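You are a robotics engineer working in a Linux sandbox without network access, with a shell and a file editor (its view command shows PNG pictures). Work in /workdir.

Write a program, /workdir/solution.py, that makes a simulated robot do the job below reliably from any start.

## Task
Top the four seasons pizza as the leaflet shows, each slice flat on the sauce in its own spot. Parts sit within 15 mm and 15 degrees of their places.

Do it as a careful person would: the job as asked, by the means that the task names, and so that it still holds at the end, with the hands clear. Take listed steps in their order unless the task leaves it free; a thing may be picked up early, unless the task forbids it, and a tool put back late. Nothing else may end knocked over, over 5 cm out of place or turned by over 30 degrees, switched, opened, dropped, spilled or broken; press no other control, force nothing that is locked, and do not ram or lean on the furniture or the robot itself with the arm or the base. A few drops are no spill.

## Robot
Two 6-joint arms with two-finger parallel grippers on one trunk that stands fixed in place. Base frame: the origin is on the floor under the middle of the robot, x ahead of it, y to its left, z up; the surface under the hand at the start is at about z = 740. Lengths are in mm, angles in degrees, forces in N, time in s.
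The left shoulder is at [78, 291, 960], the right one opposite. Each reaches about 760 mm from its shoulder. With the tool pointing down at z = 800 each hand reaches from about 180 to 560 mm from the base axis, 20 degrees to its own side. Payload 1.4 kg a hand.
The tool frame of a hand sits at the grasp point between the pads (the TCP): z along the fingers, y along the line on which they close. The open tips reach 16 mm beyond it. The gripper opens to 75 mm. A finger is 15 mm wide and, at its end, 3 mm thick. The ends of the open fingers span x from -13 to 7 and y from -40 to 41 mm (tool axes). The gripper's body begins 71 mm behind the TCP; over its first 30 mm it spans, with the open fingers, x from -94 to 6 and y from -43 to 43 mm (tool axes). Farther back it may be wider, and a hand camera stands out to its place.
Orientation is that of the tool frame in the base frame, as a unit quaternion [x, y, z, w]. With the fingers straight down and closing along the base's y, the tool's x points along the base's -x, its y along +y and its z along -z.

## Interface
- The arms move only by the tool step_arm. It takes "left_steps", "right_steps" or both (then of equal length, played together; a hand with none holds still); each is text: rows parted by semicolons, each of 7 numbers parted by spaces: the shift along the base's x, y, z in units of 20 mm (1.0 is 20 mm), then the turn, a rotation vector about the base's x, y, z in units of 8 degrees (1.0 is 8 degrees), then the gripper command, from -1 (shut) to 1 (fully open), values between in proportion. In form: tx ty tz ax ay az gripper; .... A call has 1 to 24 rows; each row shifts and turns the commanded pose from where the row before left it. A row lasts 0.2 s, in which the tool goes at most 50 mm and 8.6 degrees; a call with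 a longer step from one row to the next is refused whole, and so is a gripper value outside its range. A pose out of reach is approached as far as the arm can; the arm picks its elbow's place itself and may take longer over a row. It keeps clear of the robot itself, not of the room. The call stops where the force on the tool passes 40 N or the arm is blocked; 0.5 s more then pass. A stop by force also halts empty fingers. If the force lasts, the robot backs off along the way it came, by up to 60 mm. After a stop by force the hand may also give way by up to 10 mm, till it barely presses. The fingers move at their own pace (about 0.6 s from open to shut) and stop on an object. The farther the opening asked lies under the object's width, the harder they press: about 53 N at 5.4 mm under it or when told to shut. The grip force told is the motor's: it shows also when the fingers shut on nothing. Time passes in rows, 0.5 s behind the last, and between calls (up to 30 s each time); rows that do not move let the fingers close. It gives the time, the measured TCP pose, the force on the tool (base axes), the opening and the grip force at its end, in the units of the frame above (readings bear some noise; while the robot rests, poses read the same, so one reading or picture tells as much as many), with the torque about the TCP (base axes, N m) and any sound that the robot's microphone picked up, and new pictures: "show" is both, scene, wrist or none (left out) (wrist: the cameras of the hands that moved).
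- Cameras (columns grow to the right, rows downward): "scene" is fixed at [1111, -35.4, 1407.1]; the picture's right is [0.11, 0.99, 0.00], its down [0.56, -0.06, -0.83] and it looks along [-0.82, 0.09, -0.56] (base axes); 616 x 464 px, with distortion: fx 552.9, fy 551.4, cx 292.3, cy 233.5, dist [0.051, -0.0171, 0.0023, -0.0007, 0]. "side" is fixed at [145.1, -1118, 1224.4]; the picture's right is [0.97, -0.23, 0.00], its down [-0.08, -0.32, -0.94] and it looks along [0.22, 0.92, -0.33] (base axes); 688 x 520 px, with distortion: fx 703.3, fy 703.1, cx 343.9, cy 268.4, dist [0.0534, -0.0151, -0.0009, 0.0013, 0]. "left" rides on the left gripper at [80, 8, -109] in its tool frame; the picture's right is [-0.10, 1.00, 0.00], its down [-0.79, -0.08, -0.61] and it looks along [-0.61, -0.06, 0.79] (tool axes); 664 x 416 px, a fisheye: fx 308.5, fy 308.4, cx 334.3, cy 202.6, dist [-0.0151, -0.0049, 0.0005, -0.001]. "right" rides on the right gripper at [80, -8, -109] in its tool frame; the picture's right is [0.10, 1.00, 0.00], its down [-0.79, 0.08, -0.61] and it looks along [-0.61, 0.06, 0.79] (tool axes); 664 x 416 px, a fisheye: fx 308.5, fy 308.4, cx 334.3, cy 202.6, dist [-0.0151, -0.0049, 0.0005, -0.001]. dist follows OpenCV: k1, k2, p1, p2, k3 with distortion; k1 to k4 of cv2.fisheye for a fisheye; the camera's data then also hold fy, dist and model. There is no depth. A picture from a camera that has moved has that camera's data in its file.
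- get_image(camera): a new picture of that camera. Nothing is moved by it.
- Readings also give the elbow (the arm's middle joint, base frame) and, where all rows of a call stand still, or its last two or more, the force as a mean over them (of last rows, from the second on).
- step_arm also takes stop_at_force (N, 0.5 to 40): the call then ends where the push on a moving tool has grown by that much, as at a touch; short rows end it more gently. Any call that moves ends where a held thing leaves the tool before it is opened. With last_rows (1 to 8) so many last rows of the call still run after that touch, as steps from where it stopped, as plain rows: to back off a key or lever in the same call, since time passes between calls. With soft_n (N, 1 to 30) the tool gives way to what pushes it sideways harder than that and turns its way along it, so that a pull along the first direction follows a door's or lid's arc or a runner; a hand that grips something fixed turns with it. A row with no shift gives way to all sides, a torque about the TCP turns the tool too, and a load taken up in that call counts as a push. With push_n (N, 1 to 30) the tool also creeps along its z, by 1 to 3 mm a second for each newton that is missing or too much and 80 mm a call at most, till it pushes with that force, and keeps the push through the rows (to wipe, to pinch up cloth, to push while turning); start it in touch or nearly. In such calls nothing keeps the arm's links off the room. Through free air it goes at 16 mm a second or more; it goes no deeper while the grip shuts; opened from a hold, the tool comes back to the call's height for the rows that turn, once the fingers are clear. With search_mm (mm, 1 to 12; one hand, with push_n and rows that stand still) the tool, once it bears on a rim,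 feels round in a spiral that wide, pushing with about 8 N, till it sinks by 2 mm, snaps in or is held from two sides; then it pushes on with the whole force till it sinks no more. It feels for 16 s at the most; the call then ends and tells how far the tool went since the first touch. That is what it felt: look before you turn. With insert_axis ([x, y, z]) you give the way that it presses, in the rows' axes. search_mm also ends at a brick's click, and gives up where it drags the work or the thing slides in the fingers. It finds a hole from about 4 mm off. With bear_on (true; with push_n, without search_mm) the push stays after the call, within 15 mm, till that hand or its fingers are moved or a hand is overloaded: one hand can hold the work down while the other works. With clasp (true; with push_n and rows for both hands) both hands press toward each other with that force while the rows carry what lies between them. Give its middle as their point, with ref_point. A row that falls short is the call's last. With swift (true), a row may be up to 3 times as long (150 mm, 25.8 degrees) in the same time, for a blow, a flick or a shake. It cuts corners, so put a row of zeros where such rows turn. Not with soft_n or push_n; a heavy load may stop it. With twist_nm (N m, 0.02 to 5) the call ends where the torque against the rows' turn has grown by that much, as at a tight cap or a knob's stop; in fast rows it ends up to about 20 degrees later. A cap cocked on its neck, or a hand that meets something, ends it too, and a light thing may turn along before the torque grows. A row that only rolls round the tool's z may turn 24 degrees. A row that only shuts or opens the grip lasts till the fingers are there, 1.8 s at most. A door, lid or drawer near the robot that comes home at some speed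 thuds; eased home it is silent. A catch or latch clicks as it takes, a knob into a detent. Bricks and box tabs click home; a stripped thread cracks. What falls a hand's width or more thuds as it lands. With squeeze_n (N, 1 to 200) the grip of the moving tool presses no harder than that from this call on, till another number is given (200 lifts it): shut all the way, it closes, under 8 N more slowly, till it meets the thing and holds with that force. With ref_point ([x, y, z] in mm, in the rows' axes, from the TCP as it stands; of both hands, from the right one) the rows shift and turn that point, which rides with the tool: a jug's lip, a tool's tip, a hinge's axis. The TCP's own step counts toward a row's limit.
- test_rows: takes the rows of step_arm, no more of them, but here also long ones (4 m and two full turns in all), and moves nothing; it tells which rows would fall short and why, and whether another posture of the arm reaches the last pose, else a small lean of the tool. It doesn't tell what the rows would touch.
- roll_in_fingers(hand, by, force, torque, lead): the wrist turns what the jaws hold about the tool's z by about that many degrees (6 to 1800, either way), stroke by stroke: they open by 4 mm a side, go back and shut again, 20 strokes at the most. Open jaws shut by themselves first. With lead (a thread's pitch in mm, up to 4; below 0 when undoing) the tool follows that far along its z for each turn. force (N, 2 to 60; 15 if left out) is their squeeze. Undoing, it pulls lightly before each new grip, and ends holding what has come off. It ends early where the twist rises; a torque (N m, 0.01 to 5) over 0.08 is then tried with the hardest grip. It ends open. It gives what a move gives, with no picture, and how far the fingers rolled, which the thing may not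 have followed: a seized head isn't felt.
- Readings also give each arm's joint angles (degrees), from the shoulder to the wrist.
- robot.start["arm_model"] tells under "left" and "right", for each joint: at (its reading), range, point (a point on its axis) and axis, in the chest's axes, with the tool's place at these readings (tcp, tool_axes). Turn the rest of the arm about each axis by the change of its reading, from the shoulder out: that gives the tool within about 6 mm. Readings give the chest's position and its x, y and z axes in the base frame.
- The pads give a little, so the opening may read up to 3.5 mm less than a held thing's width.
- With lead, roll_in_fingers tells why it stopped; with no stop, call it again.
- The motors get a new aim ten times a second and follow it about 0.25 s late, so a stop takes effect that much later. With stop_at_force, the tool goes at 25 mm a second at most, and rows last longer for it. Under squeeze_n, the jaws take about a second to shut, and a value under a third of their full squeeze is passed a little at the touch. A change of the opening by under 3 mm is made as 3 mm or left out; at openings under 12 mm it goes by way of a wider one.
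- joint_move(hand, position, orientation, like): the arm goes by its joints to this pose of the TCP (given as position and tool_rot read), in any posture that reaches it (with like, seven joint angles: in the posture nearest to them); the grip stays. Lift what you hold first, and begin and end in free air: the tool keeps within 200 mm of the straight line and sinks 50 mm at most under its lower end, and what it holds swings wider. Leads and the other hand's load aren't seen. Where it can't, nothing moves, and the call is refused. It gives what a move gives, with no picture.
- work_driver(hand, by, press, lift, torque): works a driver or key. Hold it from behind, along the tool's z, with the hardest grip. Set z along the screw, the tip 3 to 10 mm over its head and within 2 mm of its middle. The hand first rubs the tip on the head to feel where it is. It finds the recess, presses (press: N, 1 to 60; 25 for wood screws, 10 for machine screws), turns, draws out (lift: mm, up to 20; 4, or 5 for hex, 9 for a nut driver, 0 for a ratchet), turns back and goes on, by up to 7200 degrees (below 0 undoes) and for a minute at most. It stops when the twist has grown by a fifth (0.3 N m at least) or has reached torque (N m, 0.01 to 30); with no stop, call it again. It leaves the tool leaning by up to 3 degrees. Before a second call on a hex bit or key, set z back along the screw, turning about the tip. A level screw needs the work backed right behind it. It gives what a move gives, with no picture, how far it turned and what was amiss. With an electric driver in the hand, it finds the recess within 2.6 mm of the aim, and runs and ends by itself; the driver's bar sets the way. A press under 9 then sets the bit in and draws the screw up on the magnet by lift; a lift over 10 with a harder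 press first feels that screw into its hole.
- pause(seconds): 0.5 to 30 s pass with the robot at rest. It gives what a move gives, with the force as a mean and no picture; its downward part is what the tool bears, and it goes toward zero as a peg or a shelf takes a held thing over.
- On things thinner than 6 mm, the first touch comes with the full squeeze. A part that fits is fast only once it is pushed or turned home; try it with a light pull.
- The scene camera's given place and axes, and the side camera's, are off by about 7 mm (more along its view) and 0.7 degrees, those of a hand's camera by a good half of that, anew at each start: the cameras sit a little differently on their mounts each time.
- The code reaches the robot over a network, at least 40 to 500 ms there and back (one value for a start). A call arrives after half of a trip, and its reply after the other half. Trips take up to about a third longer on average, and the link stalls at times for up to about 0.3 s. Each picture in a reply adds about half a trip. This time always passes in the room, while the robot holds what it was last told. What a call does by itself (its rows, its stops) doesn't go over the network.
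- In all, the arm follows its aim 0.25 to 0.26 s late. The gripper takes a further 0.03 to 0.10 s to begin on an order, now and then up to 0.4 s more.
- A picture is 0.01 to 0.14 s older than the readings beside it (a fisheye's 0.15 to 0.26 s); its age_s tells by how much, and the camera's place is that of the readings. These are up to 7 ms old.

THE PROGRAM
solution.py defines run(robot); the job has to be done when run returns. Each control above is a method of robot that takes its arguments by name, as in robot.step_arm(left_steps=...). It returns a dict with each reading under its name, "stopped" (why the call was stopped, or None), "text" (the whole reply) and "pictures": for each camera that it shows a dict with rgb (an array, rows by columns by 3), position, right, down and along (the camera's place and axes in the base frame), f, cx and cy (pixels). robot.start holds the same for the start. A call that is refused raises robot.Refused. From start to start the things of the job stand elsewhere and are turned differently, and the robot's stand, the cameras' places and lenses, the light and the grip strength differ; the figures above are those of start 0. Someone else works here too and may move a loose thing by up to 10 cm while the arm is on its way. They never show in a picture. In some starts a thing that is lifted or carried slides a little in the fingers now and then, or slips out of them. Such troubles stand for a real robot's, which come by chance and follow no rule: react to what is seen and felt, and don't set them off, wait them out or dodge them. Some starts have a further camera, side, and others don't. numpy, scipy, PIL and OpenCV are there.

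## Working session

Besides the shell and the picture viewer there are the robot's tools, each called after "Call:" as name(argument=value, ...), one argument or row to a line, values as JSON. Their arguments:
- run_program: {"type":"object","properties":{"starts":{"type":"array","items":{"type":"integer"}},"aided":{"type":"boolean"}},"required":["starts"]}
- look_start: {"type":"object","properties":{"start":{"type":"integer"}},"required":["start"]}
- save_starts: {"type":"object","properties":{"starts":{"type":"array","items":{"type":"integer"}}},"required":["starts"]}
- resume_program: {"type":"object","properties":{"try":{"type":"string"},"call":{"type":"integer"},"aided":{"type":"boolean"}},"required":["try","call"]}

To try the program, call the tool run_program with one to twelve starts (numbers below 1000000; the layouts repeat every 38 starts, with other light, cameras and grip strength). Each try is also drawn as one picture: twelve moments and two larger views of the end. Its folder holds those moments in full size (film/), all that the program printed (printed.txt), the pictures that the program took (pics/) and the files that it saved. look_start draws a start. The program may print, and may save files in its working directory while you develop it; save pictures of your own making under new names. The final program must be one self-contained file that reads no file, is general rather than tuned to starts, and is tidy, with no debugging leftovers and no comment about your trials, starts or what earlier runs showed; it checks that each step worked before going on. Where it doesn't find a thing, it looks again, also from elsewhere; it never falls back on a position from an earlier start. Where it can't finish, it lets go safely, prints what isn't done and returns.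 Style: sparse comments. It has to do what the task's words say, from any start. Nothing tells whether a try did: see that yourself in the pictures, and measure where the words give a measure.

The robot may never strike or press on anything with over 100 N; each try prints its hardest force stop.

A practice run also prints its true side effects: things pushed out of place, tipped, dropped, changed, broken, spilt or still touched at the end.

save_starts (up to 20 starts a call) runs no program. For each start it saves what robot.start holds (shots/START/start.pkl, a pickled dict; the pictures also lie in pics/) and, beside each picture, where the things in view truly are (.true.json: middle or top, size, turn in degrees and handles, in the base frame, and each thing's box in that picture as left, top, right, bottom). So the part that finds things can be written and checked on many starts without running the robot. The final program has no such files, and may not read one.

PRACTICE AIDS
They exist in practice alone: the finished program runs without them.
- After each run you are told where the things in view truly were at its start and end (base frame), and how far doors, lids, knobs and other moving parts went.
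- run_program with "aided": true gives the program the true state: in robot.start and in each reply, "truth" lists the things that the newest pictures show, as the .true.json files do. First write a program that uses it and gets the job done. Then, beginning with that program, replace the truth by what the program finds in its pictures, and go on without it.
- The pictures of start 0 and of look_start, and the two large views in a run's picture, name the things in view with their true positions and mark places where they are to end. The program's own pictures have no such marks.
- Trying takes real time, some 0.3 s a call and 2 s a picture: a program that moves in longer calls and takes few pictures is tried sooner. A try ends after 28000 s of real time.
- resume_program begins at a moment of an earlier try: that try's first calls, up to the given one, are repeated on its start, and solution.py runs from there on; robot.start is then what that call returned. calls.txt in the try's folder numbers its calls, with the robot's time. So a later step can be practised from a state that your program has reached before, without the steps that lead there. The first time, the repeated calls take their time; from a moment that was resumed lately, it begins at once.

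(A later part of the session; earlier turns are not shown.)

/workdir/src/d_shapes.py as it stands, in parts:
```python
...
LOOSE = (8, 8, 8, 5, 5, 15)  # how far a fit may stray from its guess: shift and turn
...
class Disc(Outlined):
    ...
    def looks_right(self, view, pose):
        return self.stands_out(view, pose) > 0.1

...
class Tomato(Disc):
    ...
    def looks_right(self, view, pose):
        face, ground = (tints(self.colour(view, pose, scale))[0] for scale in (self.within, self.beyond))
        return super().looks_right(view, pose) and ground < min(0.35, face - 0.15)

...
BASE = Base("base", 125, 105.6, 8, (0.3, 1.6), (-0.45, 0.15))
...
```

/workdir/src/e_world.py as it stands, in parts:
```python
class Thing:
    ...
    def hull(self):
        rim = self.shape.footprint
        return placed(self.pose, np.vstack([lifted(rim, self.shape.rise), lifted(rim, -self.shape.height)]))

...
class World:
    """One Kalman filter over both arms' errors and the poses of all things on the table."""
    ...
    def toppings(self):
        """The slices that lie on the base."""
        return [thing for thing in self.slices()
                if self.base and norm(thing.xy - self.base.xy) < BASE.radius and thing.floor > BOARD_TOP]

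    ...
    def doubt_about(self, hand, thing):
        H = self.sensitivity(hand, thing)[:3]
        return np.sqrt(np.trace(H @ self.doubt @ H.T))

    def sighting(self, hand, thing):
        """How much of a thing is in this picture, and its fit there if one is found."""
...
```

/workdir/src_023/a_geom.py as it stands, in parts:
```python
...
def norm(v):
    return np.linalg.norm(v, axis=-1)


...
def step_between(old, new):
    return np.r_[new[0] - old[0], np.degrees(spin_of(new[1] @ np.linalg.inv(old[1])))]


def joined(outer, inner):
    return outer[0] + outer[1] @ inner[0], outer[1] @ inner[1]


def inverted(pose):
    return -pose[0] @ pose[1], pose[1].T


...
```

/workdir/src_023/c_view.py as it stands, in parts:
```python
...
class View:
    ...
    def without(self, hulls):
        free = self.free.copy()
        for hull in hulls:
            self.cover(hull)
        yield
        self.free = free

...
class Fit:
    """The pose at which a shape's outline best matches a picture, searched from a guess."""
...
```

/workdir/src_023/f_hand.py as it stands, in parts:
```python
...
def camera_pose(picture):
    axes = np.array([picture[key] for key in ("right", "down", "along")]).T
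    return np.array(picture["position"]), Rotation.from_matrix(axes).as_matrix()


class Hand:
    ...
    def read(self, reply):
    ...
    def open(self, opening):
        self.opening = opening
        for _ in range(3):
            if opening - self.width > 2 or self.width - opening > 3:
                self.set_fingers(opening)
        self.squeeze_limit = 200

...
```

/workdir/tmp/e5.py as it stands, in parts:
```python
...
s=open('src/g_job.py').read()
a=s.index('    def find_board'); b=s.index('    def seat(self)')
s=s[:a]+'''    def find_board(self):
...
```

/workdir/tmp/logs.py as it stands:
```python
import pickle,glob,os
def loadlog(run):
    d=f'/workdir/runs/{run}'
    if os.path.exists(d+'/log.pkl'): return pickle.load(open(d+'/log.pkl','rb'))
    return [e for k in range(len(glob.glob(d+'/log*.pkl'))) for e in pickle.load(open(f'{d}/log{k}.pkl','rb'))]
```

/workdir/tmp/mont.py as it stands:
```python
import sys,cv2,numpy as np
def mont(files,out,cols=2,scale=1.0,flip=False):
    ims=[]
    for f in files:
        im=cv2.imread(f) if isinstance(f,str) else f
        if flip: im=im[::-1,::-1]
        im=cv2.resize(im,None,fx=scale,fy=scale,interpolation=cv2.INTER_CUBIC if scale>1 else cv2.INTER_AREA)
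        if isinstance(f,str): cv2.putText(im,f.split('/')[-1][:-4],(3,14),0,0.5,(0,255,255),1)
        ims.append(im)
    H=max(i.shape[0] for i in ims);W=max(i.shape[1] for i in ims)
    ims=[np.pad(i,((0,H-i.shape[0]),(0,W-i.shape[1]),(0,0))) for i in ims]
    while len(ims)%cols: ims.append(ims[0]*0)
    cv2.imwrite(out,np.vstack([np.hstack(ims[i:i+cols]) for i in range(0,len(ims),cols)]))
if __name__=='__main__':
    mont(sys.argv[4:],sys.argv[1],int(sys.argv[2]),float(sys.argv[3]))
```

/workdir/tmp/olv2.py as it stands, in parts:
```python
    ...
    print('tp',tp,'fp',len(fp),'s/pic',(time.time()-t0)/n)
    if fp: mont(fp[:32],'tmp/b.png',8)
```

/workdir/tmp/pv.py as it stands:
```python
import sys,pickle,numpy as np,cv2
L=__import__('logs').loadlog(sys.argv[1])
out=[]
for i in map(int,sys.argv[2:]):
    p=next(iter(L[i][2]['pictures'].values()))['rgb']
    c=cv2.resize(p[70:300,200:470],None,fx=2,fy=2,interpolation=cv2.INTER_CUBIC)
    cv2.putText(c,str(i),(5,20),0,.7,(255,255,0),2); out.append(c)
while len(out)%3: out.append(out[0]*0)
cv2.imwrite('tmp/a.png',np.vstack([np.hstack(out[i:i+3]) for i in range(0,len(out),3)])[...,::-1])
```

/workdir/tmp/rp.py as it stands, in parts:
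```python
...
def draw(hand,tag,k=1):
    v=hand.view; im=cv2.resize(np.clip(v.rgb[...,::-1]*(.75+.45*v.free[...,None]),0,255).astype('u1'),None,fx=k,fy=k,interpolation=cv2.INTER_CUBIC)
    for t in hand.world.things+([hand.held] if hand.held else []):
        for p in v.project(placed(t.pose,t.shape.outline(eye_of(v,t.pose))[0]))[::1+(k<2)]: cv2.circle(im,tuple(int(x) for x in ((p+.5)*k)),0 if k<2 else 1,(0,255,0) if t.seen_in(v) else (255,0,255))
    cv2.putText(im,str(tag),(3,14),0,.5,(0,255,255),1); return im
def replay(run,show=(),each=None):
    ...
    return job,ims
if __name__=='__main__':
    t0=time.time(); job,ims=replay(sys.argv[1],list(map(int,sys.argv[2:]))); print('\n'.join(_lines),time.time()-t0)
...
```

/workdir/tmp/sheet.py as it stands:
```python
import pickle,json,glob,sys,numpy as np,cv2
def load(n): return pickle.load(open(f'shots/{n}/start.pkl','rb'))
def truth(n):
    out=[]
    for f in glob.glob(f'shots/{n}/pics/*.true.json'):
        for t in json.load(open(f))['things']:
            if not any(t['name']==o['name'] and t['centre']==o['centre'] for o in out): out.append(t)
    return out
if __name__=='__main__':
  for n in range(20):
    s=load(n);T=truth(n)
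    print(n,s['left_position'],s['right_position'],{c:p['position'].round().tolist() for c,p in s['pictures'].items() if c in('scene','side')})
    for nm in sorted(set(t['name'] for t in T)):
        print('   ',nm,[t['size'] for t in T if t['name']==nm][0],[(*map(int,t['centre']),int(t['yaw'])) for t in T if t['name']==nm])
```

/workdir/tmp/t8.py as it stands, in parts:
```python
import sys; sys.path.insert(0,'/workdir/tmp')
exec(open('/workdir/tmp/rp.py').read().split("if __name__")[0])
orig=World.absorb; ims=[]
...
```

```bash
cd /workdir; python3 tmp/fr3.py 023_start11 120 180 | cut -c1-200
```

```text
120 l 1 q [67. 41. 50.] whole [-0.1  0.   0.3 -0.3] last [ 0.3  0.  -0. ] lag [ 0.01  0.1  -0.76  0.48  0.05  0.11] rest None d [ 1.  -0.5  2.6] 0
121 l 1 q [67. 41. 50.] whole [ 0.1  0.1 -0.1  0.3] last [0.6 0.  0.1] lag [ 0.05  0.67 -0.84  0.46 -0.    0.02] rest None d [-0.2 -0.5 -2.3] 0
122 l 3 q [68. 43. 48.] whole [ 0.   1.   2.  -2.6] last [ 0.2  0.4 -0.7] lag [ 0.01  0.24 -0.34 -0.09  0.05 -0.11] rest None d [ 1.1 -0.4 -0.5] 0
124 l 5 q [66. 38. 53.] whole [ 0.1 -1.6 -4.8  5.1] last [-0.1 -0.8  0.7] lag [ 0.06 -0.01 -0.47  0.5   0.02 -0.11] rest [-0.01 -0.43  0.45] d [-0.3 -0.4  1.9] 0
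127 l 14 q [ 19. 129.   7.] whole [-53.6 -47.2  90.6 -45.5] last [ 2.4  1.2 -3.6] lag [-0.03  0.47  0.15 -0.28  0.09  0.16] rest [ 0.46  0.16 -0.31] d [-1.1 -0.4 -3. ] 0
130 l 4 q [ 23. 130.   3.] whole [-0.8  3.4  1.4 -4.8] last [ 0.6  0.2 -0.8] lag [ 0.09  0.33  0.29 -0.47  0.16  0.29] rest None d [-1.  -0.9 -2.6] 0
131 l 2 q [ 25. 131.   0.] whole [ 0.4  2.   0.7 -2.7] last [ 1.2  0.3 -1.4] lag [ 0.17  0.76  0.05 -0.65 -0.08  0.37] rest None d [ 0.5 -1.5 -3.8] 0
134 l 5 q [ 17. 128.  11.] whole [-0.1 -7.8 -3.1 11.1] last [-0.9 -0.5  1.3] lag [ 0.06 -0.38 -0.32  0.15 -0.04  0.01] rest None d [2.5 0.8 3.4] 0
135 l 17 q [70. 33. 64.] whole [ 50.3  53.  -95.3  52.9] last [-1.2  4.  -3.6] lag [ 0.17  1.63 -0.01  1.13 -0.13  0.2 ] rest [ 1.26 -1.24  0.38] d [-0.1 -1.2 -5.9] 0
139 l 2 q [74. 29. 66.] whole [ 0.4  3.5 -4.9  1.4] last [ 2.  -3.   1.5] lag [ 0.18  1.71 -2.2   1.9  -0.19  0.39] rest None d [-4.2 -0.9 -6.3] 0
140 l 1 q [74. 29. 67.] whole [0.  0.3 0.3 0.7] last [0.  0.3 0. ] lag [-0.09  1.28 -1.96  1.11 -0.18  0.17] rest None d [-0.1  0.4 -3. ] 0
141 l 3 q [74. 28. 68.] whole [ 0.  -0.2 -1.3  1.2] last [-0.4  0.  -0. ] lag [-0.12 -0.43  0.14 -0.56 -0.19  0.11] rest None d [ 3.1 -0.6  3.7] 0
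142 l 4 q [74. 32. 63.] whole [-0.1  0.   3.8 -4.8] last [ 0.1  0.6 -0.7] lag [ 0.   -0.09  0.25  0.22 -0.11  0.32] rest None d [-1.6  0.2 -0.6] 0
143 l 1 q [73. 34. 63.] whole [ 0.  -1.   1.8 -0.2] last [-0.4  0.4  0.6] lag [ 0.07  0.75 -1.56  1.26 -0.14  0.29] rest None d [-0.9 -0.9 -0.1] 0
145 l 4 q [73. 27. 69.] whole [ 0.1  0.2 -6.2  5.3] last [ 0.6 -1.8  1.3] lag [-0.06  2.56 -3.12  1.92 -0.23  0.17] rest [ 2.01 -4.43  0.95] d [ 7.4 -3.7  2.4] 0
152 l 8 q [49. 57. 60.] whole [ 29.1  26.5 -40.1  13.4] last [ 2.7 -4.7  1.9] lag [-0.27  0.7  -2.02  0.52 -0.21 -0.68] rest [ 0.66 -1.84  0.38] d [ 6.1 -0.4  3. ] 0
155 l 12 q [  9. 111.  57.] whole [-52.4 -40.7  53.8  -3.1] last [ 0.  -0.3  0.5] lag [-0.18 -0.32 -1.35  0.55 -0.61  0.06] rest None d [5.1 1.1 6.6] 0
156 r 12 q [48. 63. 50.] whole [ 57.2  36.5 -44.1 -12.9] last [ 2.7 -4.3  0.9] lag [ 0.15  0.27 -0.03  0.18  0.17 -0.16] rest [0.19 0.   0.22] d [-1.8  0.3 -1.7] 0
159 r 12 q [ 11. 107.  63.] whole [-57.3 -36.8  44.6  12.5] last [ 0.5 -0.9  1. ] lag [-0.34  0.43 -0.68  0.69  0.32 -0.09] rest None d [-0.7 -2.5  1.1] 0
160 l 7 q [ 23. 100.  45.] whole [ 23.2  14.4 -10.4 -12.2] last [ 1.3 -1.3 -0.7] lag [ 0.27  0.03 -1.17 -0.19  0.29  0.05] rest [ 0.02 -1.24 -0.01] d [ 7.1 -0.5  5.2] 0
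163 l 5 q [34. 87. 36.] whole [ -4.   10.5 -13.1  -9.5] last [ 1.3 -1.7 -1. ] lag [-0.25  0.64 -1.74 -0.19 -0.48 -0.33] rest [ 0.62 -1.69 -0.22] d [9.  1.5 4.2] 0
166 l 8 q [72. 44. 23.] whole [ -6.2  37.9 -43.3 -12.2] last [ 0.7  2.5 -3.1] lag [ 0.09  1.04 -4.87  0.34 -0.05 -0.01] rest [ 1.05 -3.91  0.47] d [11.9  1.6 13.4] 0
170 l 1 q [72. 40. 22.] whole [ 0.   0.6 -2.2 -1. ] last [ 1.2 -1.3 -0.7] lag [ 0.    1.48 -2.84  0.56 -0.24  0.1 ] rest None d [5.7 0.1 1.4] 0
171 l 5 q [70. 36. 29.] whole [ 0.1 -1.9 -4.2  6.3] last [-0.1 -0.9  0.9] lag [-0.07  1.56 -4.61  1.73 -0.21  0.12] rest [ 1.49 -3.76  1.06] d [6.7 0.1 6.5] 0
175 l 8 q [75. 35. 27.] whole [ 4.2  4.9 -0.9 -2. ] last [-0.2  4.2 -3.9] lag [ 0.1   2.51 -5.8   1.88  0.85 -0.03] rest [ 2.86 -5.86  2.25] d [6.4 1.4 2.6] 0
179 l 4 q [77. 35. 25.] whole [ 0.3  1.5  0.5 -2. ] last [ 0.2  0.4 -0.5] lag [ 0.32  1.89 -3.14  0.25  0.81 -0.05] rest None d [ 6.  -0.8 -0.3] 0
180 l 1 q [77. 35. 23.] whole [ 0.   0.4  0.2 -1.7] last [-0.1  0.7 -1.8] lag [ 0.13  1.31 -2.64  0.29  0.64 -0.08] rest None d [5.4 0.8 2.8] 0
```

```bash
cd /workdir; cat > tmp/q3.py <<'EOF'
import sys,glob; sys.path.insert(0,'tmp')
from logs import loadlog
import numpy as np
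np.set_printoptions(linewidth=200,suppress=True,precision=1)
for d in sorted(glob.glob('runs/*/log*.pkl')):
    if not d.endswith(('log.pkl','log0.pkl')): continue
    run=d.split('/')[1]
    try:
        L=loadlog(run); Q=[(r[s+'_joint angles'][3],i,s) for i,(n,k,r) in enumerate(L) for s in('left','right') if s+'_joint angles' in r]
        print(run,[(a,i) for a,i,s in sorted(Q)[:12]])
    except Exception as e: print(run,'x')
L=loadlog('023_start11'); print(L[0][2]['arm_model']['left']['range'])
for i in range(143,153):
    n,k,r=L[i]; print(i,n,k,r.get('time'),r.get('left_position'),r.get('left_joint angles'),r.get('left_contact_force'),r.get('stopped'))
EOF
python3 tmp/q3.py | cut -c1-700; python3 tmp/pv.py 023_start11 138 148 151
```

```text
004_start0 x
005_start0 x
010_start0 [(77.4, 8), (81.4, 6), (81.9, 0), (83.1, 14), (96.3, 4), (96.4, 0), (96.4, 1), (97.3, 12), (100.4, 9), (100.4, 10), (100.4, 12), (100.4, 14)]
012_start0 [(62.0, 42), (62.4, 39), (62.6, 40), (62.6, 41), (63.5, 43), (63.9, 44), (64.0, 37), (64.1, 38), (64.3, 28), (64.3, 30), (64.3, 31), (64.4, 27)]
012_start1 [(61.5, 42), (62.2, 39), (62.4, 40), (62.4, 41), (63.3, 44), (63.5, 43), (63.7, 37), (63.7, 38), (64.1, 24), (64.1, 25), (64.1, 26), (64.4, 35)]
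012_start2 [(62.3, 39), (62.3, 42), (62.7, 40), (62.7, 41), (63.6, 44), (63.7, 37), (63.8, 43), (64.2, 38), (64.3, 30), (64.3, 31), (64.3, 35), (64.3, 36)]
017_start0 [(75.1, 79), (75.1, 81), (75.1, 83), (75.1, 84), (77.2, 26), (78.2, 28), (78.2, 37), (78.5, 46), (78.5, 47), (78.5, 48), (78.5, 49), (78.5, 50)]
017_start4 [(25.5, 197), (27.5, 56), (28.3, 172), (28.6, 202), (29.0, 201), (29.1, 200), (30.2, 177), (30.3, 199), (30.6, 178), (31.4, 174), (31.4, 175), (31.4, 203)]
018_start0 [(75.9, 72), (75.9, 73), (75.9, 74), (75.9, 75), (75.9, 76), (76.0, 69), (76.0, 71), (76.1, 67), (76.9, 22), (77.8, 24), (78.4, 42), (78.4, 50)]
018_start5 [(80.7, 0), (80.7, 1), (83.0, 4), (84.9, 64), (84.9, 66), (86.4, 21), (86.4, 23), (86.4, 23), (86.4, 25), (86.4, 26), (86.5, 17), (86.5, 19)]
020_start0 [(81.9, 0), (84.4, 21), (84.7, 7), (85.5, 17), (85.5, 19), (85.5, 20), (85.6, 15), (85.8, 23), (85.9, 13), (86.1, 26), (86.2, 24), (86.2, 25)]
020_start5 [(80.7, 0), (80.7, 1), (83.1, 4), (86.8, 19), (86.8, 21), (86.8, 23), (86.8, 24), (87.0, 17), (89.8, 0), (96.9, 2), (99.0, 11), (99.9, 9)]
021_start0 [(72.0, 161), (72.0, 163), (72.0, 165), (72.0, 166), (72.0, 167), (74.2, 75), (74.3, 77), (74.8, 82), (74.8, 83), (74.8, 85), (74.8, 86), (74.8, 87)]
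021_start5 [(80.7, 0), (80.7, 1), (82.7, 4), (86.8, 21), (86.8, 23), (86.8, 25), (86.8, 26), (86.8, 27), (86.9, 19), (87.0, 17), (89.8, 0), (97.1, 2)]
023_start11 [(27.3, 145), (27.9, 141), (28.8, 212), (28.9, 139), (29.0, 27), (29.2, 140), (29.2, 146), (29.2, 147), (29.5, 28), (29.5, 29), (29.5, 391), (29.6, 390)]
023_start37 [(44.9, 60), (44.9, 61), (46.2, 65), (46.5, 63), (46.6, 64), (57.5, 37), (60.0, 38), (67.8, 41), (69.5, 39), (69.5, 40), (70.6, 36), (74.8, 71)]
[[-148.0, 173.0], [-88.0, 118.0], [0.0, 0.0], [2.0, 175.0], [-88.0, 88.0], [2.0, 178.0], [-118.0, 118.0]]
143 step_arm {'left_steps': '-0.1632 0.0337 0.0496 0.0331 0.0777 -0.0188 0.0453', 'squeeze_n': 200} 254.3 [584.0, 105.5, 783.7] [21.7, 72.8, 0.0, 33.5, 62.9, 108.7, 74.9] [3.2, -1.9, 0.1] None
144 step_arm {'left_steps': '0.0000 0.0000 0.0000 -0.0000 -0.0000 -0.0000 0.1973', 'squeeze_n': 200} 255.5 [582.9, 105.6, 785.1] [21.7, 72.6, 0.0, 33.5, 63.3, 108.7, 74.9] [-4.5, 2.1, -0.7] None
145 step_arm {'left_steps': '0.0017 0.0033 0.1539 0.0030 0.0087 -0.0005 0.1973;0.0034 0.0065 0.3079 0.0061 0.0175 -0.0009 0.1973;0.0034 0.0065 0.3079 0.0061 0.0175 -0.0009 0.1973;0.0017 0.0033 0.1539 0.0030 0.0087 -0.0005 0.1973', 'squeeze_n': 200} 257.1 [585.7, 104.2, 811.8] [21.8, 72.8, 0.0, 27.3, 68.6, 108.7, 74.9] [-4.3, 1.3, -0.1] None
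146 pause {'seconds': 0.5} 258.4 [575.9, 108.7, 799.8] [21.7, 73.0, 0.0, 29.2, 69.1, 108.7, 74.9] [-28.3, 12.5, -2.7] None
147 pause {'seconds': 0.5} 259.7 [575.9, 108.7, 799.7] [21.7, 73.0, 0.0, 29.2, 69.1, 108.7, 74.9] [-28.9, 12.9, -2.9] None
148 get_image {'camera': 'left'} None None None None None
149 step_arm {'left_steps': '-0.3192 0.3996 0.1623 -0.0223 0.0239 -0.2720 1.0000;-0.6373 0.7990 0.3244 -0.0399 0.0543 -0.5439 1.0000;-0.9534 1.1976 0.4862 -0.0474 0.0970 -0.8153 1.0000;-0.9506 1.1962 0.4857 -0.0308 0.1140 -0.8143 1.0000;-0.9480 1.1943 0.4893 -0.0128 0.1292 -0.8130 1.0000;-0.9459 1.1921 0.5019 0.0065 0.1423 -0.8115 1.0000;-0.9442 1.1896 0.5014 0.0267 0.1533 -0.8097 1.0000;-0.9429 1.1869 0.5008 0.0477 0.1621 -0.8076 1.0000;-0.6281 0.7896 0.3336 0.0437 0.1117 -0.5372 1.0000;-0.3140 0.3943 0.1667 0.0255 0.0567 -0.2682 1.0000', 'squeeze_n': 200} 263.5 [437.0, 295.2, 888.5] [0.2, 22.9, 0.0, 97.1, 46.7, 89.5, 2.9] [2.9, 0.5, 0.3] stopped in row 10 (left hand): the arm was blocked; 
150 pause {'seconds': 0.5} 264.8 [436.6, 295.2, 888.0] [0.2, 22.9, 0.0, 97.2, 46.8, 89.5, 2.9] [3.8, -0.1, 1.6] None
151 get_image {'camera': 'left'} None None None None None
152 step_arm {'left_steps': '0.1395 -0.6564 -0.0260 0.0036 -0.0027 -0.1989 1.0000;0.2791 -1.3126 -0.0520 0.0058 -0.0065 -0.3978 1.0000;0.4189 -1.9687 -0.0780 0.0050 -0.0121 -0.5968 1.0000;0.4191 -1.9685 -0.0780 0.0006 -0.0148 -0.5969 1.0000;0.4194 -1.9682 -0.0780 -0.0038 -0.0173 -0.5970 1.0000;0.4197 -1.9680 -0.0780 -0.0081 -0.0196 -0.5970 1.0000;0.2800 -1.3119 -0.0520 -0.0078 -0.0142 -0.3980 1.0000;0.1401 -0.6559 -0.0260 -0.0046 -0.0075 -0.1990 1.0000', 'squeeze_n': 200} 269.9 [481.3, 59.8, 875.6] [29.3, 49.4, 0.0, 57.1, 60.2, 89.9, 3.8] [-11.5, 6.7, -2.6] None
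```

View /workdir/runs/023_start11/pics/148_left.png

```text
The path /workdir/runs/023_start11/pics/148_left.png does not exist. Please provide a valid path.
```

```bash
cd /workdir; cat > tmp/full.py <<'EOF'
import sys,numpy as np,cv2; sys.path.insert(0,'tmp')
from logs import loadlog
from mont import mont
L=loadlog(sys.argv[1]); ims=[]
for i in map(int,sys.argv[2:]):
    im=next(iter(L[i][2]['pictures'].values()))['rgb'][...,::-1].copy(); cv2.putText(im,str(i),(3,14),0,.5,(0,255,255),1); ims.append(im)
mont(ims,'tmp/a.png',2)
EOF
python3 tmp/full.py 023_start11 138 148; python3 - <<'EOF'
import sys; sys.path.insert(0,'/workdir/tmp')
from logs import loadlog
L=loadlog('023_start11')
print(L[145][2]['text']); print(L[146][2]['text'])
import numpy as np
for i,(n,k,r) in enumerate(L):
    if n=='pause':
        for s in('left','right'):
            j=i-1
            while s+'_position' not in L[j][2]: j-=1
            d=np.subtract(r[s+'_position'],L[j][2][s+'_position'])
            if np.linalg.norm(d)>5: print(i,s,d.round(1),np.subtract(r[s+'_joint angles'],L[j][2][s+'_joint angles']).round(1),r[s+'_joint angles'][3],r[s+'_contact_force'],L[j][2][s+'_contact_force'])
EOF
```

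```text
time: 257.1
left_position: [585.7, 104.2, 811.8]
left_tool_rot: [-0.453, 0.871, 0.035, 0.186]
left_contact_force: [-4.3, 1.3, -0.1]
left_ft_torque: [-0.02, -0.06, 0.02]
left_width: 44.5
left_finger_force: 0.1
left_joint angles: [21.8, 72.8, 0.0, 27.3, 68.6, 108.7, 74.9]
left_elbow: [313.1, 198.9, 1038.2]
right_position: [301.9, -419.5, 916.9]
right_tool_rot: [0.018, 1.0, -0.003, -0.015]
right_contact_force: [-0.6, 0.6, -0.5]
right_ft_torque: [0.02, -0.04, 0.0]
right_width: 50.4
right_finger_force: 0.0
right_joint angles: [-22.4, 11.5, 0.0, 106.7, 63.3, 91.0, -20.4]
right_elbow: [127.0, -327.9, 1219.1]
left joints allow a turn about the tool's z of: [0.0, -40.0]
chest position: [0.1, 0.2, 959.9]
chest axes: [[1.0, 0.0, 0.0], [0.0, 1.0, 0.0], [0.0, 0.0, 1.0]]
time: 258.4
left_position: [575.9, 108.7, 799.8]
left_tool_rot: [-0.452, 0.874, 0.053, 0.17]
left_contact_force: [-28.3, 12.5, -2.7]
left_mean force: [-24.87, 10.74, -1.99]
left_ft_torque: [0.0, -0.08, -0.02]
left_width: 44.5
left_finger_force: 0.1
left_joint angles: [21.7, 73.0, 0.0, 29.2, 69.1, 108.7, 74.9]
left_elbow: [312.9, 199.0, 1037.1]
right_position: [301.9, -419.5, 916.9]
right_tool_rot: [0.018, 1.0, -0.003, -0.015]
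right_contact_force: [-0.9, 0.4, 0.1]
right_mean force: [-0.02, -0.17, -0.23]
right_ft_torque: [0.03, 0.0, -0.03]
right_width: 50.4
right_finger_force: 0.1
right_joint angles: [-22.4, 11.5, 0.0, 106.7, 63.3, 91.0, -20.4]
right_elbow: [127.0, -327.9, 1219.1]
chest position: [0.1, 0.2, 959.9]
chest axes: [[1.0, 0.0, 0.0], [0.0, 1.0, 0.0], [0.0, 0.0, 1.0]]
136 left [ -9.    2.6 -10.4] [0.1 0.4 0.  1.1 0.8 0.1 0. ] 33.8 [-11.3, 5.4, -0.6] [-11.7, 4.6, 1.2]
146 left [ -9.8   4.5 -12. ] [-0.1  0.2  0.   1.9  0.5  0.   0. ] 29.2 [-28.3, 12.5, -2.7] [-4.3, 1.3, -0.1]
167 left [4.8 0.1 6.5] [ 0.1  0.1  0.  -1.1  0.1  0.1  0. ] 42.7 [-6.4, -2.3, -0.2] [-1.3, -0.2, -2.8]
284 left [-3.1  0.3 -5.1] [ 0.   0.1  0.   0.8 -0.1  0.  -0.1] 39.5 [3.9, -2.2, 0.3] [14.3, -7.3, -0.9]
```

View /workdir/tmp/a.png

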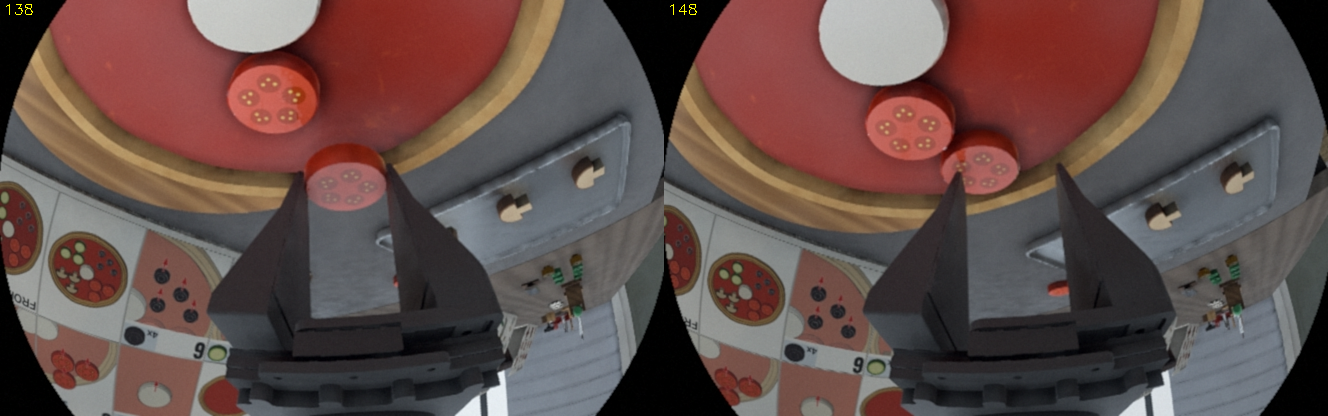

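```bash
cd /workdir; cat tmp/t8.py; cat tmp/t13.py; cat > tmp/t14.py <<'EOF'
import sys; sys.path.insert(0,'tmp')
exec(open('tmp/rp.py').read().split("if __name__")[0])
import logs
L0=logs.loadlog(sys.argv[1]); n=int(sys.argv[2]); logs.loadlog=lambda r:L0[:n+1]
f=World.track_base
def g(s,hand):
    if len(_log)-1==n:
        b=s.base
        with hand.view.without(t.hull() for t in s.toppings()):
            sight,fit=s.sighting(hand,b); print('sight',sight,'doubt',s.doubt_about(hand,b),fit and (fit.support,fit.sight,step_between(b.pose,fit.pose)),BASE.looks_right(hand.view,b.pose))
            F=Fit(hand.view,BASE,b.pose,LOOSE); print(F.support,step_between(b.pose,F.pose))
        cv2.imwrite('tmp/b.png',draw(hand,n,2))
    f(s,hand)
World.track_base=g
replay(sys.argv[1])
EOF
python3 tmp/t14.py 023_start11 148
```

```text
import sys; sys.path.insert(0,'/workdir/tmp')
exec(open('/workdir/tmp/rp.py').read().split("if __name__")[0])
orig=World.absorb; ims=[]
def absorb(s,hand,thing,fit):
    H=s.sensitivity(hand,thing); sd=np.sqrt(np.diag(H@s.doubt@H.T)); d=step_between(thing.pose,fit.pose)
    out=orig(s,hand,thing,fit)
    print(len(_log)-1,thing.shape.name[:4],'sd',sd,'d',d,'sup %.2f sight %.2f'%(fit.support,fit.sight),out, s.errors[hand.slots][:6])
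    return out
World.absorb=absorb
def each(i,h,r):
    b=[t for t in r['truth'] if t['name']=='pizza base']
    if b: print('   truth',b[0]['centre'],b[0]['foot_top_z'],b[0]['tilt'], np.degrees(h.q), h.world.base and (h.world.base.pose[0],h.world.base.pose[1][:2,2]*57.3))
    if i>int(sys.argv[2]): raise SystemExit
replay(sys.argv[1],each=each)
import sys,pickle,time; sys.path.insert(0,'tmp')
from sheet import load,truth
exec(''.join(open(f'src/{f}.py').read() for f in('a_geom','b_arm','c_view','d_shapes','e_world','f_hand','g_job')))
B=pickle.load(open('tmp/boards.pkl','rb'))
class Rb: pass
for n in map(int,sys.argv[1:]):
    r=Rb(); r.start=load(n); T=truth(n); j=Job(r); w=j.world; t0=time.time()
    w.add(Thing(BOARD,(lifted(B.get(n,[420,0]),753),np.eye(3))),[1]*6)
    w.add(Thing(BASE,(lifted(B.get(n,[420,0]),761),spin(UP*-np.pi/2))),[1]*6); w.base.pose[0][:2]=j.seat(); out=[]
    for s,_ in LEAFLET:
        for t,spot in zip([t for t in T if s.name in t['name']],[p for p in j.spots if p.shape is s]):
            th=Thing(s,(lifted(t['centre'][:2],t['foot_top_z'][1]),spin(UP*np.radians(t['yaw']+90)))); w.add(th,[1]*6)
            p=j.plan_transfer(th,spot,j.hands); out.append(s.name[:2]+(p[0].side[0].upper()+str(p[1]) if p else 'NONE')); w.forget(th)
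    print(n,np.round(w.base.xy-w.all_of(BOARD)[0].xy),*out,'%.0fs'%(time.time()-t0))
sight 0.43333333333333335 doubt 1.5405214309867101 (np.float64(1.0), np.float64(0.44166666666666665), array([ 7.6 , -3.15,  1.25,  0.67,  0.3 ,  0.35])) True
1.0 [ 7.6  -3.15  1.25  0.67  0.3   0.35]
```

View /workdir/tmp/b.png

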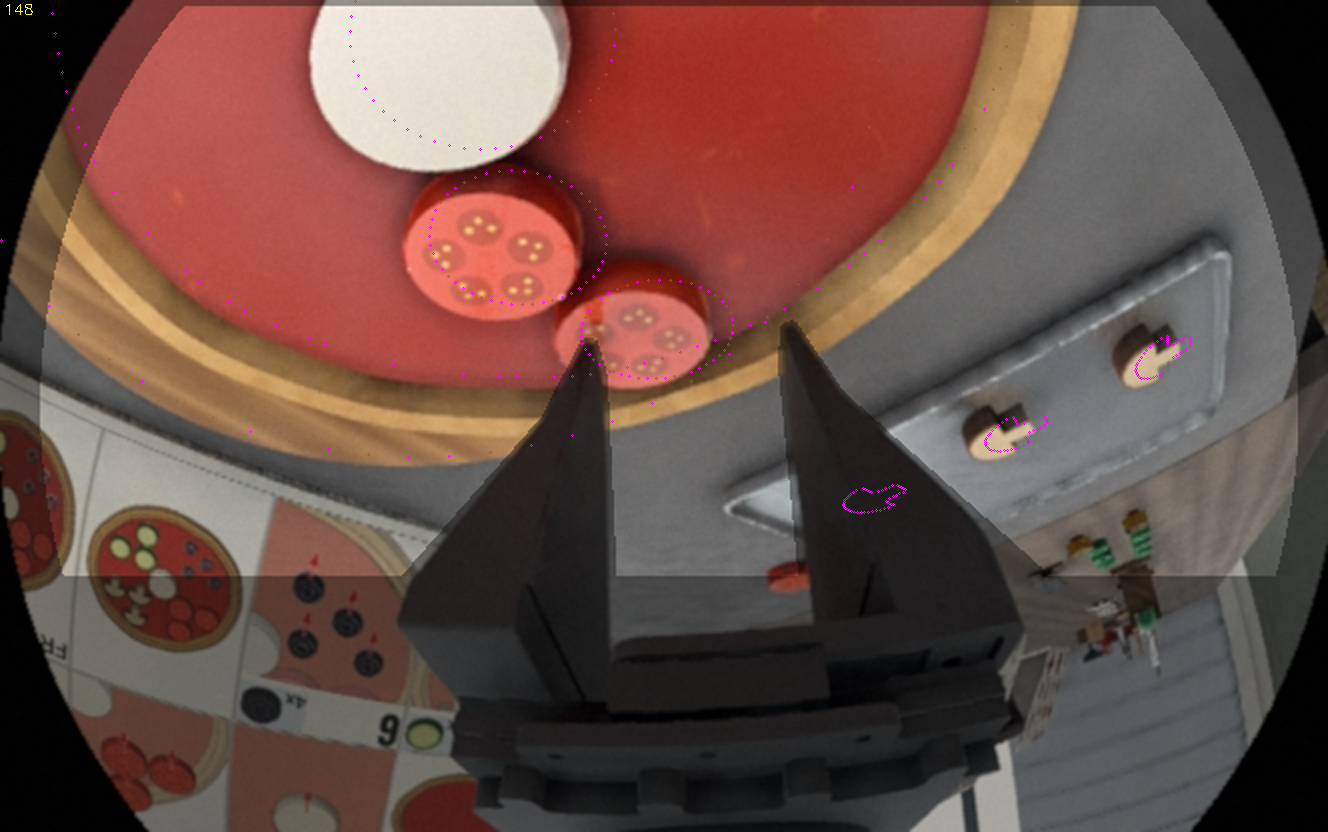

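```bash
cd /workdir; python3 - <<'EOF'
import sys; sys.path.insert(0,'/workdir/tmp')
from logs import loadlog
exec(''.join(open(f'src/{f}.py').read() for f in('a_geom','b_arm','c_view','d_shapes','e_world','f_hand')))
np.set_printoptions(linewidth=200,suppress=True,precision=1)
L=loadlog('023_start11'); S=L[0][2]
rd=lambda r,s:(np.array(r[s+'_position']),Rotation.from_quat(r[s+'_tool_rot']).as_matrix())
nom={s:joined(inverted(rd(S,s)),camera_pose(S['pictures'][s])) for s in('left','right')}
for i,(n,k,r) in enumerate(L):
    if n=='get_image' and k['camera'] in nom:
        s=k['camera']; d=step_between(rd(L[i-1][2],s),joined(camera_pose(r['pictures'][s]),inverted(nom[s])))
        if norm(d)>1 or i==148: print(i,d,L[i-1][2][s+'_joint angles'][3],L[i-1][2][s+'_contact_force'],r['pictures'][s].get('age_s'))
print([(i,r['left_joint angles'][3],r['left_contact_force']) for i,(n,k,r) in enumerate(L) if 'left_contact_force' in r and norm(r['left_contact_force'])>14])
print([(i,r['right_joint angles'][3],r['right_contact_force']) for i,(n,k,r) in enumerate(L) if 'left_contact_force' in r and norm(r['right_contact_force'])>14])
print([(t['name'],t['centre'],t.get('size'),t.get('foot_top_z')) for t in L[148][2]['truth']])
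EOF
ls runs/023_start11/film; sed -n 143,152p runs/023_start11/calls.txt | cut -c1-100
```

```text
148 [-0.1  0.1 -0.6 -0.1 -0.1 -0.1] 29.2 [-28.9, 12.9, -2.9] 0.195
151 [-2.7  0.3 -2.  -0.   0.5 -0. ] 97.2 [3.8, -0.1, 1.6] 0.203
[(5, 47.9, [-11.6, 7.8, -1.5]), (81, 42.7, [-15.1, 6.1, -0.1]), (86, 40.3, [13.4, -4.9, -0.3]), (87, 40.8, [14.3, -6.9, -0.8]), (89, 42.1, [-13.6, 7.1, -0.6]), (91, 41.3, [-12.5, 6.5, -1.4]), (114, 42.6, [-13.2, 6.8, -0.1]), (140, 29.2, [-13.0, 5.6, 0.8]), (146, 29.2, [-28.3, 12.5, -2.7]), (147, 29.2, [-28.9, 12.9, -2.9]), (170, 40.5, [-14.5, -2.8, 0.1]), (175, 35.0, [-16.2, -1.8, 0.7]), (180, 35.2, [15.1, 1.0, -2.0]), (181, 31.8, [-15.8, -1.3, -0.5]), (187, 36.3, [15.0, 3.2, -2.3]), (192, 35.5, [-14.6, -2.7, 0.9]), (195, 37.9, [14.7, 2.4, -2.1]), (196, 39.0, [-17.8, -2.8, 1.4]), (212, 28.8, [-15.0, -1.5, 1.3]), (258, 42.5, [-13.9, 8.8, -0.4]), (278, 42.5, [-16.0, 7.1, 0.4]), (283, 38.7, [14.3, -7.3, -0.9])]
[(19, 37.9, [-8.8, -12.7, 2.7]), (20, 42.1, [11.1, 9.1, 1.1]), (32, 37.8, [-15.1, -1.6, 2.3]), (33, 37.1, [15.3, 2.4, -2.4]), (357, 53.1, [11.2, 8.4, -0.7]), (411, 47.8, [-10.7, -10.8, 0.5]), (428, 47.2, [-11.0, -9.4, 1.1]), (432, 46.3, [-10.9, -10.3, 1.6]), (436, 44.3, [10.2, 10.6, -0.8]), (448, 46.7, [-10.5, -10.3, 2.9]), (454, 47.9, [-11.1, -10.0, 0.2])]
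[('pizza base', [548.0, 42.0, 761.0], [250.0, 250.0, 17.0], [753.0, 770.0]), ('mozzarella slice', [543.0, 40.0, 766.0], [46.0, 46.0, 13.0], [760.0, 773.0]), ('tomato slice', [576.0, 76.0, 766.0], [40.0, 40.0, 11.0], [760.0, 771.0]), ('tomato slice', [576.0, 119.0, 766.0], [40.0, 40.0, 11.0], [760.0, 771.0]), ('tomato slice', [710.0, 398.0, 745.0], [40.0, 40.0, 11.0], [740.0, 751.0]), ('mushroom slice', [450.0, 301.0, 749.0], [40.0, 33.0, 11.0], [744.0, 755.0]), ('mushroom slice', [530.0, 301.0, 749.0], [40.0, 33.0, 11.0], [744.0, 755.0]), ('mushroom slice', [610.0, 301.0, 749.0], [40.0, 33.0, 11.0], [744.0, 755.0]), ('courgette slice', [476.0, -288.0, 749.0], [36.0, 36.0, 11.0], [744.0, 755.0]), ('courgette slice', [556.0, -294.0, 749.0], [36.0, 36.0, 11.0], [744.0, 755.0]), ('courgette slice', [635.0, -299.0, 749.0], [36.0, 36.0, 11.0], [744.0, 755.0]), ('olive ring', [441.0, -206.0, 749.0], [20.0, 17.0, 11.0], [744.0, 755.0]), ('olive ring', [491.0, -209.0, 749.0], [20.0, 17.0, 11.0], [744.0, 755.0]), ('olive ring', [541.0, -213.0, 749.0], [20.0, 17.0, 11.0], [744.0, 755.0]), ('olive ring', [591.0, -216.0, 749.0], [20.0, 17.0, 11.0], [744.0, 755.0]), ('round pizza board', [609.0, 25.0, 747.0], [272.0, 272.0, 13.0], [740.0, 753.0])]
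00_0s.png
01_45s.png
02_79s.png
03_120s.png
04_169s.png
05_243s.png
06_303s.png
07_422s.png
08_584s.png
09_723s.png
10_848s.png
11_928s.png
143 254.3 s step_arm
144 255.5 s step_arm
145 257.1 s step_arm
146 258.4 s pause
147 259.7 s pause
148 260.0 s get_image
149 263.5 s step_arm
150 264.8 s pause
151 265.1 s get_image
152 269.9 s step_arm
```

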